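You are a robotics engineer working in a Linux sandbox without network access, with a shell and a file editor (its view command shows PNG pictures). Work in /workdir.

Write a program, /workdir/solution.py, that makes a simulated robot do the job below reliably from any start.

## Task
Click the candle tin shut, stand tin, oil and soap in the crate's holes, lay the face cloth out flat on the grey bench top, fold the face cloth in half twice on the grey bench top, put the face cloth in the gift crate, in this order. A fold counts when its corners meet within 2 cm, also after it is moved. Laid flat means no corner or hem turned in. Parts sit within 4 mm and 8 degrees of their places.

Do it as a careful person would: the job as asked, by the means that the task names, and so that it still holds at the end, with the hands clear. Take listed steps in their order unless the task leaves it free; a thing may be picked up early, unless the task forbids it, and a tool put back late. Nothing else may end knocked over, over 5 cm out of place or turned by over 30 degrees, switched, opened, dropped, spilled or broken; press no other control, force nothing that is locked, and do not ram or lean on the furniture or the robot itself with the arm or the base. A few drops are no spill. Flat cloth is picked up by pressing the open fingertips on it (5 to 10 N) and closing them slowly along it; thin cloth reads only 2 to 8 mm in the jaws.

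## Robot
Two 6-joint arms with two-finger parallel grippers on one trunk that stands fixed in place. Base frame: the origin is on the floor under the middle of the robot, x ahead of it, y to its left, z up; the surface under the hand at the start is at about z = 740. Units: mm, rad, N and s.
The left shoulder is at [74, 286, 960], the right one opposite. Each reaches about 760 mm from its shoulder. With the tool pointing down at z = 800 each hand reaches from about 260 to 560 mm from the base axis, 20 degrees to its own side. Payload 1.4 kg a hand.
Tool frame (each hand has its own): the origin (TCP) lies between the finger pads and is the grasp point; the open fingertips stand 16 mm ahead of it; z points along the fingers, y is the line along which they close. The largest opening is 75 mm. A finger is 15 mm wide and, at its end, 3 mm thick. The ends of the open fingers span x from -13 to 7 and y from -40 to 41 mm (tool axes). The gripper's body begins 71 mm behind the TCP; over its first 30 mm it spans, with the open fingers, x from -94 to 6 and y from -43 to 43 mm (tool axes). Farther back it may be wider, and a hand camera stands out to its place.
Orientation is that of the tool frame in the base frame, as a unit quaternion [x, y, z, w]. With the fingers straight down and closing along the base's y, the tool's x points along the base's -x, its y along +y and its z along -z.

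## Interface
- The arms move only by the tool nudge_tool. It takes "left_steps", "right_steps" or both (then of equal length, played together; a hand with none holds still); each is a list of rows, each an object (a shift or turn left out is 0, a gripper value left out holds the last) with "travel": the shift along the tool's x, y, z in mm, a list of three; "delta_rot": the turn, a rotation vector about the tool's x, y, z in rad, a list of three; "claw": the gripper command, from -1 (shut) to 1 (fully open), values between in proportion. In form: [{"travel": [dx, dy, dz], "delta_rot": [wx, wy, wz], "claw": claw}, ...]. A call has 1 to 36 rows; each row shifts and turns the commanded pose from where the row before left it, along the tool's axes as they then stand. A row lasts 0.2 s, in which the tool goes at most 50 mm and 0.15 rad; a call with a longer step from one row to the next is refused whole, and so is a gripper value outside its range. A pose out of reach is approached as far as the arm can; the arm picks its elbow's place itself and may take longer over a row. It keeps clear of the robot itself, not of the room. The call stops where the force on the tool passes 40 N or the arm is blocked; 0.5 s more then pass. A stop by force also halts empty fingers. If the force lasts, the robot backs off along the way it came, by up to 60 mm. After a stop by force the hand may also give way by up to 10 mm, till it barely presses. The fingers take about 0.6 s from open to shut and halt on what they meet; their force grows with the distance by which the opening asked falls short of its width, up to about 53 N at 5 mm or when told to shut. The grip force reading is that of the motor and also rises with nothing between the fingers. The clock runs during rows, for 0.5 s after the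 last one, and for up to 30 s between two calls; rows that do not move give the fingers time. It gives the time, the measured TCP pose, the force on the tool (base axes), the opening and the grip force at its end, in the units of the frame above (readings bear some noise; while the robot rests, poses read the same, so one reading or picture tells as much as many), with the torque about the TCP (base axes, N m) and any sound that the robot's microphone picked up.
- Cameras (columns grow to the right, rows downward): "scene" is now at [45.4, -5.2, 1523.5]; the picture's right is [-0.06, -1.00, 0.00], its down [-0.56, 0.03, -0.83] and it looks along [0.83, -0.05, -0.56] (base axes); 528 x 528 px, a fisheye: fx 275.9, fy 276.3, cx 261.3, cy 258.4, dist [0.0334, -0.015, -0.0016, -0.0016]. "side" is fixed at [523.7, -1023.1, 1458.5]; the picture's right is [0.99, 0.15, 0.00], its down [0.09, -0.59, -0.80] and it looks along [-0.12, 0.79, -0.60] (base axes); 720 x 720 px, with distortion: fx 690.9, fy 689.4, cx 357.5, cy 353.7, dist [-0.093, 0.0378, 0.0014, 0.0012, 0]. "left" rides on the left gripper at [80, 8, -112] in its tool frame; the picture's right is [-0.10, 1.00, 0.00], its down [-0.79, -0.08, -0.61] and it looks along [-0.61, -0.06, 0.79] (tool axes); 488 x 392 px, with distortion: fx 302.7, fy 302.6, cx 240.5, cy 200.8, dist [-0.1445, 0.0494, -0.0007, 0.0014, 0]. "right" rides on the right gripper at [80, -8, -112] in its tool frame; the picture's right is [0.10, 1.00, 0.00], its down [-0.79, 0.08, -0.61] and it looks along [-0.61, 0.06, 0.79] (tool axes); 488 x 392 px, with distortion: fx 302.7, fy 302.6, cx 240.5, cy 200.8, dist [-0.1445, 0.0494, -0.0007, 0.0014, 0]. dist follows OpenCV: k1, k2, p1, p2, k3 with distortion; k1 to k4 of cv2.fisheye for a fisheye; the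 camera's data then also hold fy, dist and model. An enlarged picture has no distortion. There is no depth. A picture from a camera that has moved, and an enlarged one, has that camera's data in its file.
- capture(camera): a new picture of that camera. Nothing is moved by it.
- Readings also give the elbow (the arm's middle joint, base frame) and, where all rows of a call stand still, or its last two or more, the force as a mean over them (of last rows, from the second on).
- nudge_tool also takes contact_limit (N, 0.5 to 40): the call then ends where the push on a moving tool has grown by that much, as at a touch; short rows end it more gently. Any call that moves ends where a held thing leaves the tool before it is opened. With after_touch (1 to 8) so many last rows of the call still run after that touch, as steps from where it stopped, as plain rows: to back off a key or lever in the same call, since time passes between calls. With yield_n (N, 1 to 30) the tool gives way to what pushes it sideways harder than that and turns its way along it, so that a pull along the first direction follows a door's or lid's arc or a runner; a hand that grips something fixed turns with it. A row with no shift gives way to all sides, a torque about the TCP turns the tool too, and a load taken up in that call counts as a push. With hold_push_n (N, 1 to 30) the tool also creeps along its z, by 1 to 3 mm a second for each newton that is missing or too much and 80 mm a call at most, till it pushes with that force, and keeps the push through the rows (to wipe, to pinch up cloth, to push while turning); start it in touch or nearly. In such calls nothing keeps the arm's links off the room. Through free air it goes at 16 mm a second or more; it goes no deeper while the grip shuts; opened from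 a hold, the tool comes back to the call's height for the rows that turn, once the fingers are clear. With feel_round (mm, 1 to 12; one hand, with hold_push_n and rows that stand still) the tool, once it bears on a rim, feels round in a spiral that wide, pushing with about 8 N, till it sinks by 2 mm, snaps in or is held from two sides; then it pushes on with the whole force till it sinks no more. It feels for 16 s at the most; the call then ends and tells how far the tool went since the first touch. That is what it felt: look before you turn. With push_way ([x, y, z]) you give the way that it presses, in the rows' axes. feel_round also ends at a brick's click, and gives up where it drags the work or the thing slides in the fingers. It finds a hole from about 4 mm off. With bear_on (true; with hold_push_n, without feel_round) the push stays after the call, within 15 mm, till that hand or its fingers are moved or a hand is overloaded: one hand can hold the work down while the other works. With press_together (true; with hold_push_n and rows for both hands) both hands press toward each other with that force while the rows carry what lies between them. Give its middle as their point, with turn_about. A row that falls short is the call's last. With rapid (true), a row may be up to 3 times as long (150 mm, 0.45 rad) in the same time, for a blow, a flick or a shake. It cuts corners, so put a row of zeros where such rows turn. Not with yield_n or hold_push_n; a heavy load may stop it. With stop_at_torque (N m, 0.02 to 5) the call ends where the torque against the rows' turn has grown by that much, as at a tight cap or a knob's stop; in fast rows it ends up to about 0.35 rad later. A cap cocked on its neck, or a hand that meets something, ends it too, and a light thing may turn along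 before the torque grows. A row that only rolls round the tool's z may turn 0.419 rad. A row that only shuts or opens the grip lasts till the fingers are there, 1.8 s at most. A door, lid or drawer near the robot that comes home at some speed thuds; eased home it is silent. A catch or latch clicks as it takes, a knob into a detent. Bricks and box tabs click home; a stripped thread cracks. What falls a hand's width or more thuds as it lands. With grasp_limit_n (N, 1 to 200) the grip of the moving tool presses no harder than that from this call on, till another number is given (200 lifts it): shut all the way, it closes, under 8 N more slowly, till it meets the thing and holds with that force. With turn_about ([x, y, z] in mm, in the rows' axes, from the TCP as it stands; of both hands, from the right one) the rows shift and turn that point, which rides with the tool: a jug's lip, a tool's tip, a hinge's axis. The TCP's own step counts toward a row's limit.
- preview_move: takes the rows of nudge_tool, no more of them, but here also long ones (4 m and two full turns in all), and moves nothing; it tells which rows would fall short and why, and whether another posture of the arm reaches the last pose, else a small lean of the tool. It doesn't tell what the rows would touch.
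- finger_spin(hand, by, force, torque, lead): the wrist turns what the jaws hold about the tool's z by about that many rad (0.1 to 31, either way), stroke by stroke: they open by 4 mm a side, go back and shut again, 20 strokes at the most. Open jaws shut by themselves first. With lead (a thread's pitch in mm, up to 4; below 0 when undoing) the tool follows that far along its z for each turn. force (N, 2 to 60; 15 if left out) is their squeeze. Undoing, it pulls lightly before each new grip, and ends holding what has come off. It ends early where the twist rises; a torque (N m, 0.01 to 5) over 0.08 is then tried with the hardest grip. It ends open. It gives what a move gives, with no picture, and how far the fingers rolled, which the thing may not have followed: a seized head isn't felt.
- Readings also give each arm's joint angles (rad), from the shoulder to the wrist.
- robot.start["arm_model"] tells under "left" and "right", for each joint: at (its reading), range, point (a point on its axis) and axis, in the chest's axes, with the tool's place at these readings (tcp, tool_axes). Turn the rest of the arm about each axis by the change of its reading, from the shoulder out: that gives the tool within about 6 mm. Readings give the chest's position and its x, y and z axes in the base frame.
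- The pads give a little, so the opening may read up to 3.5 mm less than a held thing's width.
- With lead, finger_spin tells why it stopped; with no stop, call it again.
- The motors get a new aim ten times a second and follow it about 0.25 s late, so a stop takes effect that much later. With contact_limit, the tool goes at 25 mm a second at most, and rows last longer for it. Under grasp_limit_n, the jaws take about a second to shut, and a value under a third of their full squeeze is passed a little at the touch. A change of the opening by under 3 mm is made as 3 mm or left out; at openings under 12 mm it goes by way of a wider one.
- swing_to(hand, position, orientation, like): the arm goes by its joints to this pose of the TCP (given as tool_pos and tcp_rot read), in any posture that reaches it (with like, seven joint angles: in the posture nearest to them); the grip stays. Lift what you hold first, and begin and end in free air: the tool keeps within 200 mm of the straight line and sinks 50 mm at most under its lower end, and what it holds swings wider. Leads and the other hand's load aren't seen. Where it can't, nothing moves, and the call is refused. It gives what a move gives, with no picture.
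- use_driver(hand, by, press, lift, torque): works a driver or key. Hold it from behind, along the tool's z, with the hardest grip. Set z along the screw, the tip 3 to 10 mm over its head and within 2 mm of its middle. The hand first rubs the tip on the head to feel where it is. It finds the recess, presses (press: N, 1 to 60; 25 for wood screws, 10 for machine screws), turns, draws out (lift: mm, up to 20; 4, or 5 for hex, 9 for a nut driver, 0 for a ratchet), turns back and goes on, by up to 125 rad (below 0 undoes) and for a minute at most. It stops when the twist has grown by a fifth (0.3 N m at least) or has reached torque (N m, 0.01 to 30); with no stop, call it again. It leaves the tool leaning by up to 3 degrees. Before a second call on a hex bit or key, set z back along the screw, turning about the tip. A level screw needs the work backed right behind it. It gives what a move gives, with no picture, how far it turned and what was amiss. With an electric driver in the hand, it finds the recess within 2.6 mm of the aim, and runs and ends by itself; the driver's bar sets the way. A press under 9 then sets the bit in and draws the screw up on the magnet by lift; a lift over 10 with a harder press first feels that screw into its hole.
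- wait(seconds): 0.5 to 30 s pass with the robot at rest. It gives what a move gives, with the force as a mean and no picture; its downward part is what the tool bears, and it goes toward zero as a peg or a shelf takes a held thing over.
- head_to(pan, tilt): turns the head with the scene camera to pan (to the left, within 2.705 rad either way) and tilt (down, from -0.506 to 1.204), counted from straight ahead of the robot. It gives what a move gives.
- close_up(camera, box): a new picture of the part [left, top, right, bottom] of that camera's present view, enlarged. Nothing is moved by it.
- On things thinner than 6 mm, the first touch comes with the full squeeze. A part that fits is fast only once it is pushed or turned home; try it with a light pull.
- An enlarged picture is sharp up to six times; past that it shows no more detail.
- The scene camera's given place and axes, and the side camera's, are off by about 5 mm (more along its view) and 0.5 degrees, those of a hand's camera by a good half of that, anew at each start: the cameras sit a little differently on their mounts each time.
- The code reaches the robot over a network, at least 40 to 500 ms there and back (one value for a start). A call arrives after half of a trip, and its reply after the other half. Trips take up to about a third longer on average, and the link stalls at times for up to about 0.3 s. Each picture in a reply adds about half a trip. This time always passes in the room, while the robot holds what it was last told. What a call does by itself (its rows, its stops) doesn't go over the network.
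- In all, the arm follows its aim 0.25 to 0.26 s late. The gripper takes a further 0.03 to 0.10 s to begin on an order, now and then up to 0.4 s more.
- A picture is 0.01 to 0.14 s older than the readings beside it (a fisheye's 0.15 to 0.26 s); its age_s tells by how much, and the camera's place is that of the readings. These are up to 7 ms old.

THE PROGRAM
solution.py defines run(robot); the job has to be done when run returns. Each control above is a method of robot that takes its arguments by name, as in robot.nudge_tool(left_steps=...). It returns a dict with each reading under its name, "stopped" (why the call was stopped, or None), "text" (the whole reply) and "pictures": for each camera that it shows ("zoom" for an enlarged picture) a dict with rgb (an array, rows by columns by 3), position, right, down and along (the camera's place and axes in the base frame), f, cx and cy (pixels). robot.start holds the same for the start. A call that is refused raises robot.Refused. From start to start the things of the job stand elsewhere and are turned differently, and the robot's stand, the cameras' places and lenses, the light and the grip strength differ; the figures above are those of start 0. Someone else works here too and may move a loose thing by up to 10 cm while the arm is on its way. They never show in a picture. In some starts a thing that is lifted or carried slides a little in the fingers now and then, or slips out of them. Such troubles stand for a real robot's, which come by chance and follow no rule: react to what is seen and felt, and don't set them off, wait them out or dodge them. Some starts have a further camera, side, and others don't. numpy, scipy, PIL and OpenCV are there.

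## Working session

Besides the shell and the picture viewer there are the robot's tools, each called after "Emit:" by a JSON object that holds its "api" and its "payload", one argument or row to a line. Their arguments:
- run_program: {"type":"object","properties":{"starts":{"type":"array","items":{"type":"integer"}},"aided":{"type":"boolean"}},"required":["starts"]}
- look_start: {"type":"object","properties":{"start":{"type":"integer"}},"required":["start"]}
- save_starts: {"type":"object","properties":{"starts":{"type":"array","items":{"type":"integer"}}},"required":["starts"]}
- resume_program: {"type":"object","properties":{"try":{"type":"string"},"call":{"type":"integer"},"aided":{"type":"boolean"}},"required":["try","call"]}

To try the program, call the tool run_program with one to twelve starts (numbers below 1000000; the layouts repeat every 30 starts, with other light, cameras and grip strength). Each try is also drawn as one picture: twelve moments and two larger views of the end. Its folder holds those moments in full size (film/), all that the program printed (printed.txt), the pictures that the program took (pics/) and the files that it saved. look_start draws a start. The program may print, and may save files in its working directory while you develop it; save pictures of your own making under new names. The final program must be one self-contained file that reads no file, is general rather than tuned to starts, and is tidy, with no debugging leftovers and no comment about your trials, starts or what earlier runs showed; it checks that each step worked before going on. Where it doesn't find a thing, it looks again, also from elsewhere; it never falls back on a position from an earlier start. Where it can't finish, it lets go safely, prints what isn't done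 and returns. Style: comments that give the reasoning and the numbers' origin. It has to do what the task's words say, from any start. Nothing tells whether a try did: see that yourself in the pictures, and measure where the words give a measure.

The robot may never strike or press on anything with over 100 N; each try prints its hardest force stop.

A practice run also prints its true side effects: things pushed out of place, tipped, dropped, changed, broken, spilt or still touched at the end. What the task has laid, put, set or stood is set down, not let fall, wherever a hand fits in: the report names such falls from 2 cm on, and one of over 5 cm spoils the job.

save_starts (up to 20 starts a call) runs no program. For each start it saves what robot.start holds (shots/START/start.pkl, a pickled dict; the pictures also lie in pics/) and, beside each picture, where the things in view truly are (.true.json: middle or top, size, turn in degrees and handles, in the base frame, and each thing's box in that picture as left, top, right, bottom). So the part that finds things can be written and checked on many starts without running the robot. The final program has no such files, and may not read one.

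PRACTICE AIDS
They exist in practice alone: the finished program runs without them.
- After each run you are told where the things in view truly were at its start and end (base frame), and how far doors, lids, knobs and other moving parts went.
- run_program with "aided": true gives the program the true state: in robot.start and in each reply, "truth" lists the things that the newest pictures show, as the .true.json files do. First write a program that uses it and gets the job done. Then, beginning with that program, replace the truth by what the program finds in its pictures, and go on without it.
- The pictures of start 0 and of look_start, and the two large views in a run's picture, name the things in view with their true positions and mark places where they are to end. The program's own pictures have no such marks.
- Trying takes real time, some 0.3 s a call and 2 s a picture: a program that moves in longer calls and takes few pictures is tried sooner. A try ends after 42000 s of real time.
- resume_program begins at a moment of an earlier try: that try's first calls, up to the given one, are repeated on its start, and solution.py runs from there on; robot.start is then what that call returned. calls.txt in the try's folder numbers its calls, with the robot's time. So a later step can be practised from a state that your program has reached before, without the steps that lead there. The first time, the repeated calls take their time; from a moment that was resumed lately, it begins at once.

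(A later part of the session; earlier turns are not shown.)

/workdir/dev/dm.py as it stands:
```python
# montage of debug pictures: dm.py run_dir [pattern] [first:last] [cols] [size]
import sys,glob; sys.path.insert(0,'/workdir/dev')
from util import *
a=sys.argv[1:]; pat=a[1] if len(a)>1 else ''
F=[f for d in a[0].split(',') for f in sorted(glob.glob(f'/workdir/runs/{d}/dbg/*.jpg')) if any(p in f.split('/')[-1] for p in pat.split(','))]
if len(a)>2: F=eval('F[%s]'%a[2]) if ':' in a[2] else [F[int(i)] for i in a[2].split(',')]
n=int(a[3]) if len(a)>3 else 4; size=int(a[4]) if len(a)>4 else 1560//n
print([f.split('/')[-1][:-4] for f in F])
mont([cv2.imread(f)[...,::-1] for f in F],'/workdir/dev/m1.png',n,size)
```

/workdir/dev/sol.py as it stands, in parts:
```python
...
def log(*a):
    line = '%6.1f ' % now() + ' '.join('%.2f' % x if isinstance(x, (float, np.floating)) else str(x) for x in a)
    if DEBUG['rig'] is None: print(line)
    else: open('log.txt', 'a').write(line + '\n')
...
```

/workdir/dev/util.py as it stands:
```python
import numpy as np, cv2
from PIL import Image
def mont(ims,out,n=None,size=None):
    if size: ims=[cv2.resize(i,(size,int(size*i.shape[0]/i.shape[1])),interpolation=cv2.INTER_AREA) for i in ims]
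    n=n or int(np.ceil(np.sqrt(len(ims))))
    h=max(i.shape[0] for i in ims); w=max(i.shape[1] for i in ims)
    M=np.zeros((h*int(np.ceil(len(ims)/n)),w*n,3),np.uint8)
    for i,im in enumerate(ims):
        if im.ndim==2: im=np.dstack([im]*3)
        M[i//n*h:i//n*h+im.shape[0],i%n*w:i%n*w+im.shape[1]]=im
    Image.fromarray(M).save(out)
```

View /workdir/dev/m1.png

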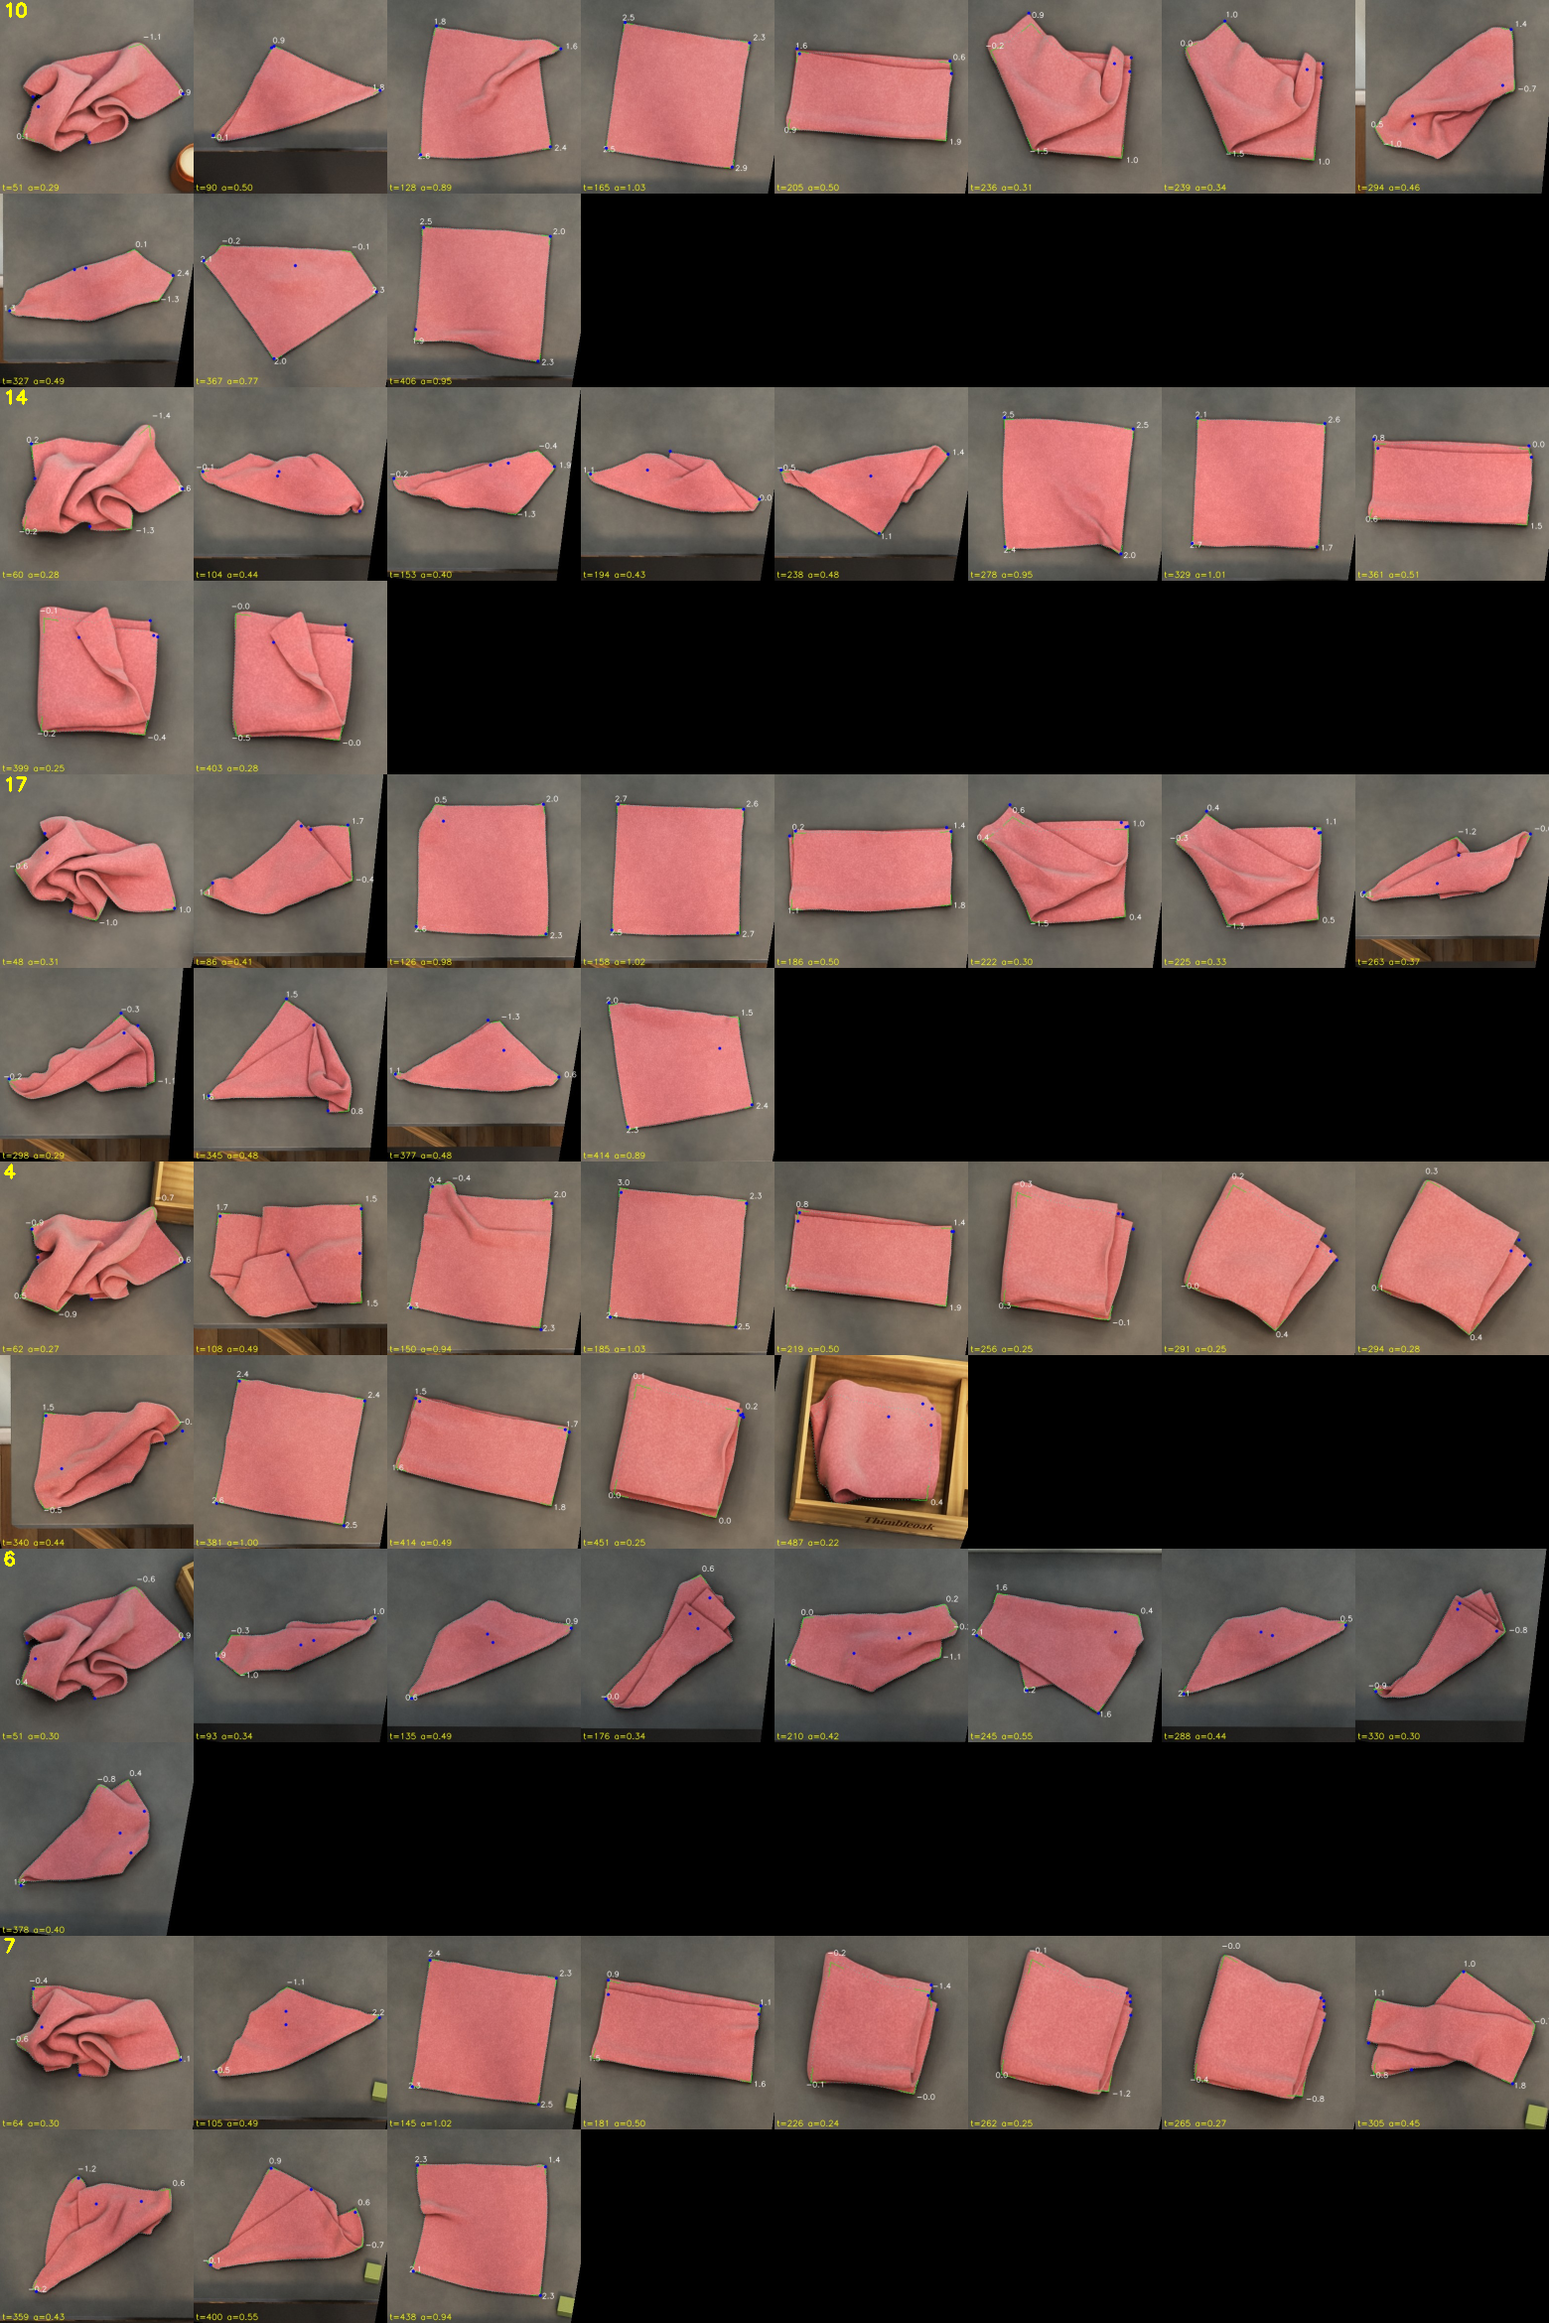

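```bash
cd /workdir; cat > dev/v5.py <<'EOF'
import re,glob,sys,numpy as np
np.set_printoptions(precision=1,suppress=True,linewidth=200)
def records(run,name):
    for f in sorted(glob.glob(f'/workdir/runs/{run}_*/log.txt')):
        T={}
        for l in open(f):
            m=re.match(r'.* T %s (\w+) (\[.*?\]) (\[\[.*?\]\]) (\[\[.*\]\])?'%name,l)
            if m:
                T[m.group(1)]=[np.array(eval(m.group(k))) if m.group(k) else None for k in (2,3,4)]
                if m.group(1)=='after': yield f.split('/')[3][9:],T; T={}
            elif re.match(r' *[\d.]+ (aim|drag|within|VAR2|VAR3|carry|scoop)',l): T[l.split()[1]]=' '.join(l.split()[2:])
if __name__=='__main__':
    R=[]
    for s,T in records(sys.argv[1],'f1'):
        for h,(i,j) in enumerate(((0,3),(1,2))):
            b,p,l,a=[T[k] for k in ('before','pinched','laid','after')]
            print(s,h,'drag',T['drag'][:4],'far@laid',l[1][j],'moved',(a[1][j]-l[1][j])[:2],'tips-far',(l[2][h]-l[1][j]),'corner-tips',l[1][i]-l[2][h],'offset',(a[1][i]-l[2][h])[:2],'w',p[0][h],l[0][h],'inset',(p[2][h]-b[1][i]))
EOF
python3 dev/v5.py 026; python3 dev/dm.py 026_start7,026_start20,026_start37,026_start14,026_start40 f1_hand :12 4
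```

```text
10 0 drag 68.0 far@laid [  2 161   5] moved [0 0] tips-far [-50 -23  13] corner-tips [ 5 15  3] offset [42 17] w 4.1 4.1 inset [ 15 -21  -2]
10 1 drag 68.0 far@laid [  22 -130    9] moved [0 0] tips-far [-61   1  15] corner-tips [  4 -11  -6] offset [39 -8] w 5.4 3.0 inset [11 19  4]
14 0 drag 41.1 far@laid [ 29 145   3] moved [-1  1] tips-far [-71 -17  14] corner-tips [ 9 11  4] offset [53 11] w 2.5 2.5 inset [ 11 -17 -14]
14 1 drag 41.1 far@laid [  32 -147    4] moved [-4 -3] tips-far [-70  12  15] corner-tips [ -5 -11  -6] offset [ 45 -20] w 3.7 3.7 inset [ 11  21 -10]
17 0 drag 78.8 far@laid [-12 153  10] moved [1 0] tips-far [-48 -23   8] corner-tips [ 7 13  1] offset [59 12] w 3.9 3.8 inset [ 11 -20  -2]
17 1 drag 78.8 far@laid [  11 -141    8] moved [ 3 -2] tips-far [-60   7  13] corner-tips [ -5 -13  -8] offset [ 56 -17] w 2.7 2.7 inset [15 19  2]
20 0 drag 71.7 far@laid [  4 138   5] moved [0 1] tips-far [-49  -9  14] corner-tips [-1 12  2] offset [38 11] w 3.0 2.7 inset [ 19 -15  -2]
20 1 drag 71.7 far@laid [  -3 -152    9] moved [0 0] tips-far [-44  13  12] corner-tips [ -1 -16   0] offset [ 32 -17] w 3.9 3.6 inset [21 26  2]
20 0 drag 65.5 far@laid [ 22 149   9] moved [1 2] tips-far [-63 -15  11] corner-tips [-18   3  -6] offset [42  9] w 3.3 3.0 inset [ 19 -18  -1]
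20 1 drag 65.5 far@laid [  22 -145    3] moved [4 1] tips-far [-52  16  20] corner-tips [ -7 -14 -12] offset [ 22 -16] w 4.2 4.2 inset [18 20  2]
21 0 drag 130 far@laid [  2 148   3] moved [0 0] tips-far [-39 -19  14] corner-tips [-3 15  5] offset [32 13] w 4.0 4.0 inset [ 24 -15  -5]
21 1 drag 130 far@laid [  13 -140    9] moved [0 0] tips-far [-56   6  12] corner-tips [ -3 -16  -4] offset [ 39 -15] w 4.0 3.8 inset [21 22  2]
22 0 drag 60.7 far@laid [  5 151   7] moved [-1  0] tips-far [-49 -20  11] corner-tips [-12  11   1] offset [51  6] w 7.2 7.0 inset [ 14 -17 -11]
22 1 drag 60.7 far@laid [  11 -137    3] moved [0 0] tips-far [-57   3  20] corner-tips [  4 -13  -4] offset [50 -7] w 3.2 3.2 inset [16 20  2]
22 0 drag 72.4 far@laid [-16 149   6] moved [0 0] tips-far [-48 -21  11] corner-tips [-1 14  5] offset [54 16] w 3.6 3.6 inset [ 16 -20  -4]
22 1 drag 72.4 far@laid [   0 -143   11] moved [ 1 -1] tips-far [-52   8  11] corner-tips [ -8 -13  -9] offset [ 53 -11] w 3.2 3.2 inset [17 18 -4]
26 0 drag 92.2 far@laid [ -4 162   4] moved [ 1 -1] tips-far [-49 -26  13] corner-tips [-9 11 -6] offset [55  7] w 4.4 4.2 inset [ 23 -14 -11]
26 1 drag 92.2 far@laid [   6 -135    3] moved [0 0] tips-far [-57   2  17] corner-tips [ -1 -15   1] offset [ 32 -16] w 4.0 4.0 inset [20 18  2]
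26 0 drag 120. far@laid [ -4 144  10] moved [0 0] tips-far [-42 -17   6] corner-tips [-2 14  4] offset [33 14] w 4.0 4.0 inset [ 25 -15  -2]
26 1 drag 120. far@laid [   6 -149    5] moved [0 0] tips-far [-51  11  16] corner-tips [ -2 -18  -3] offset [ 37 -16] w 4.0 3.8 inset [21 23 -5]
37 0 drag 42.2 far@laid [ 19 139   9] moved [  1 -13] tips-far [-62 -11   8] corner-tips [-1 14  1] offset [44 -8] w 4.5 3.6 inset [ 15 -17   0]
37 1 drag 42.2 far@laid [   3 -155   10] moved [  1 -12] tips-far [-34  37  18] corner-tips [-33 -29 -21] offset [ 16 -47] w 3.6 3.6 inset [18 16 -5]
4 0 drag 97.1 far@laid [  8 137   9] moved [0 0] tips-far [-55 -11   8] corner-tips [-3 14  2] offset [39 12] w 4.2 4.2 inset [ 18 -18  -2]
4 1 drag 97.1 far@laid [   3 -156    7] moved [ 0 -1] tips-far [-51  17  17] corner-tips [ -7  -9 -10] offset [ 50 -15] w 3.8 3.8 inset [15 22  4]
4 0 drag 83.4 far@laid [ 20 142   3] moved [-1  2] tips-far [-64 -11  16] corner-tips [-13   3  -6] offset [59  5] w 3.5 3.5 inset [ 19 -17  -1]
4 1 drag 83.4 far@laid [   6 -143    3] moved [ 1 -1] tips-far [-53   8  20] corner-tips [  2 -15  -5] offset [ 51 -17] w 4.0 3.8 inset [18 25  4]
40 0 drag 69.1 far@laid [-10 147  11] moved [0 0] tips-far [-44 -16   8] corner-tips [ 5 11  4] offset [42 12] w 4.0 4.0 inset [ 14 -19  -5]
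40 1 drag 69.1 far@laid [   3 -146    8] moved [-2 -1] tips-far [-55   8  13] corner-tips [-8 -9 -7] offset [ 48 -10] w 3.0 3.0 inset [15 19 -5]
7 0 drag 43.5 far@laid [ 25 142   4] moved [0 0] tips-far [-65 -13  13] corner-tips [ 0 13  0] offset [38  9] w 4.0 3.6 inset [ 16 -17   0]
7 1 drag 43.5 far@laid [  20 -148    3] moved [-1 -2] tips-far [-61  12  18] corner-tips [-12 -11  -9] offset [ 44 -14] w 3.9 3.9 inset [15 24  3]
['018_f1_hand', '019_f1_hand', '019_f1_hand', '020_f1_hand', '033_f1_hand', '034_f1_hand', '020_f1_hand', '021_f1_hand', '022_f1_hand', '023_f1_hand', '022_f1_hand', '023_f1_hand']
```

View /workdir/dev/m1.png

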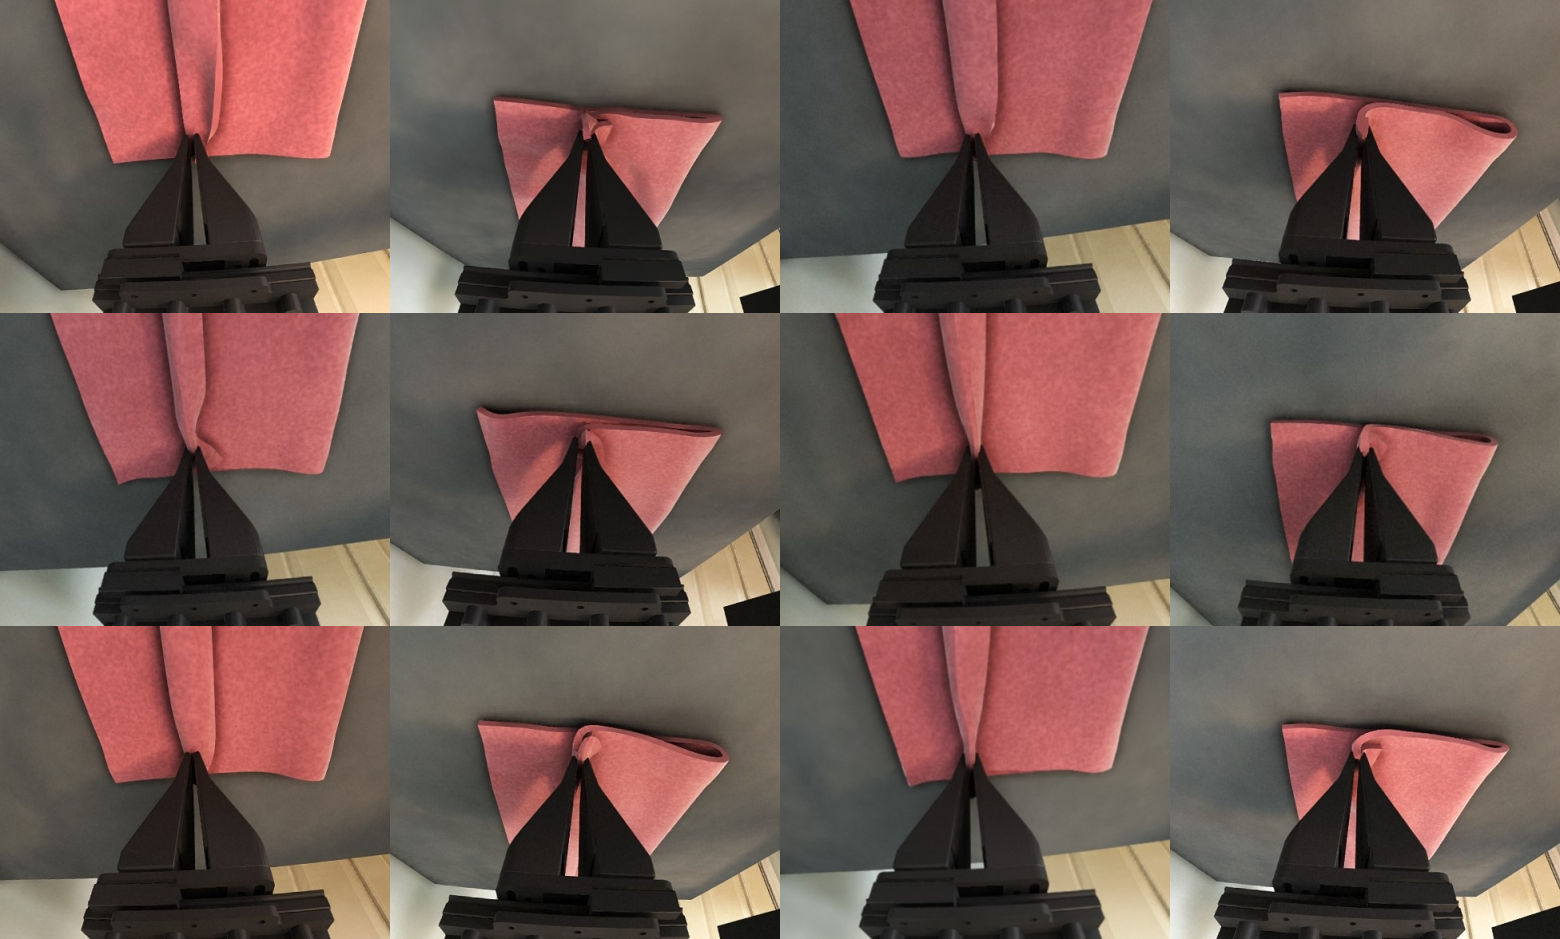

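```bash
cd /workdir; ls; wc -l src/*.py dev/*.py
```

```text
dbg
dev
pics
runs
shots
solution.py
src
start0
   248 src/10_geometry.py
    92 src/15_things.py
   281 src/20_camera.py
   286 src/30_robot.py
   181 src/40_survey.py
   151 src/55_cloth_sight.py
   306 src/60_cloth_moves.py
   289 src/65_cloth_work.py
     4 dev/b1.py
    84 dev/base0.py
    21 dev/build.py
    36 dev/bx.py
   119 dev/c0.py
    11 dev/c1.py
    27 dev/c10.py
    22 dev/c2.py
    14 dev/c3.py
     9 dev/c4.py
     7 dev/c5.py
    62 dev/c6.py
    56 dev/c7.py
    45 dev/c8.py
    17 dev/c9.py
     9 dev/cm.py
     6 dev/common.py
    26 dev/cv1.py
    24 dev/cv2_.py
   116 dev/debug.py
     9 dev/dm.py
    33 dev/dry.py
    23 dev/e1.py
    30 dev/e2.py
     8 dev/e3.py
    16 dev/e4.py
    18 dev/e5.py
    83 dev/fit0.py
    18 dev/fit1.py
    27 dev/fit2.py
    49 dev/fx.py
    18 dev/hs.py
    43 dev/kin0.py
    29 dev/layouts.py
    11 dev/mock.py
     9 dev/mont.py
    45 dev/old_folds.py
    44 dev/shape.py
  1949 dev/sol.py
    11 dev/summ.py
    21 dev/t1.py
    29 dev/t2.py
    35 dev/t3.py
    26 dev/t4.py
    15 dev/t5.py
    13 dev/t6.py
     7 dev/t_ik.py
    15 dev/top.py
    11 dev/util.py
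    13 dev/v1.py
    11 dev/v2.py
    16 dev/v3.py
    10 dev/v4.py
    17 dev/v5.py
     4 dev/x1.py
  5265 total
```

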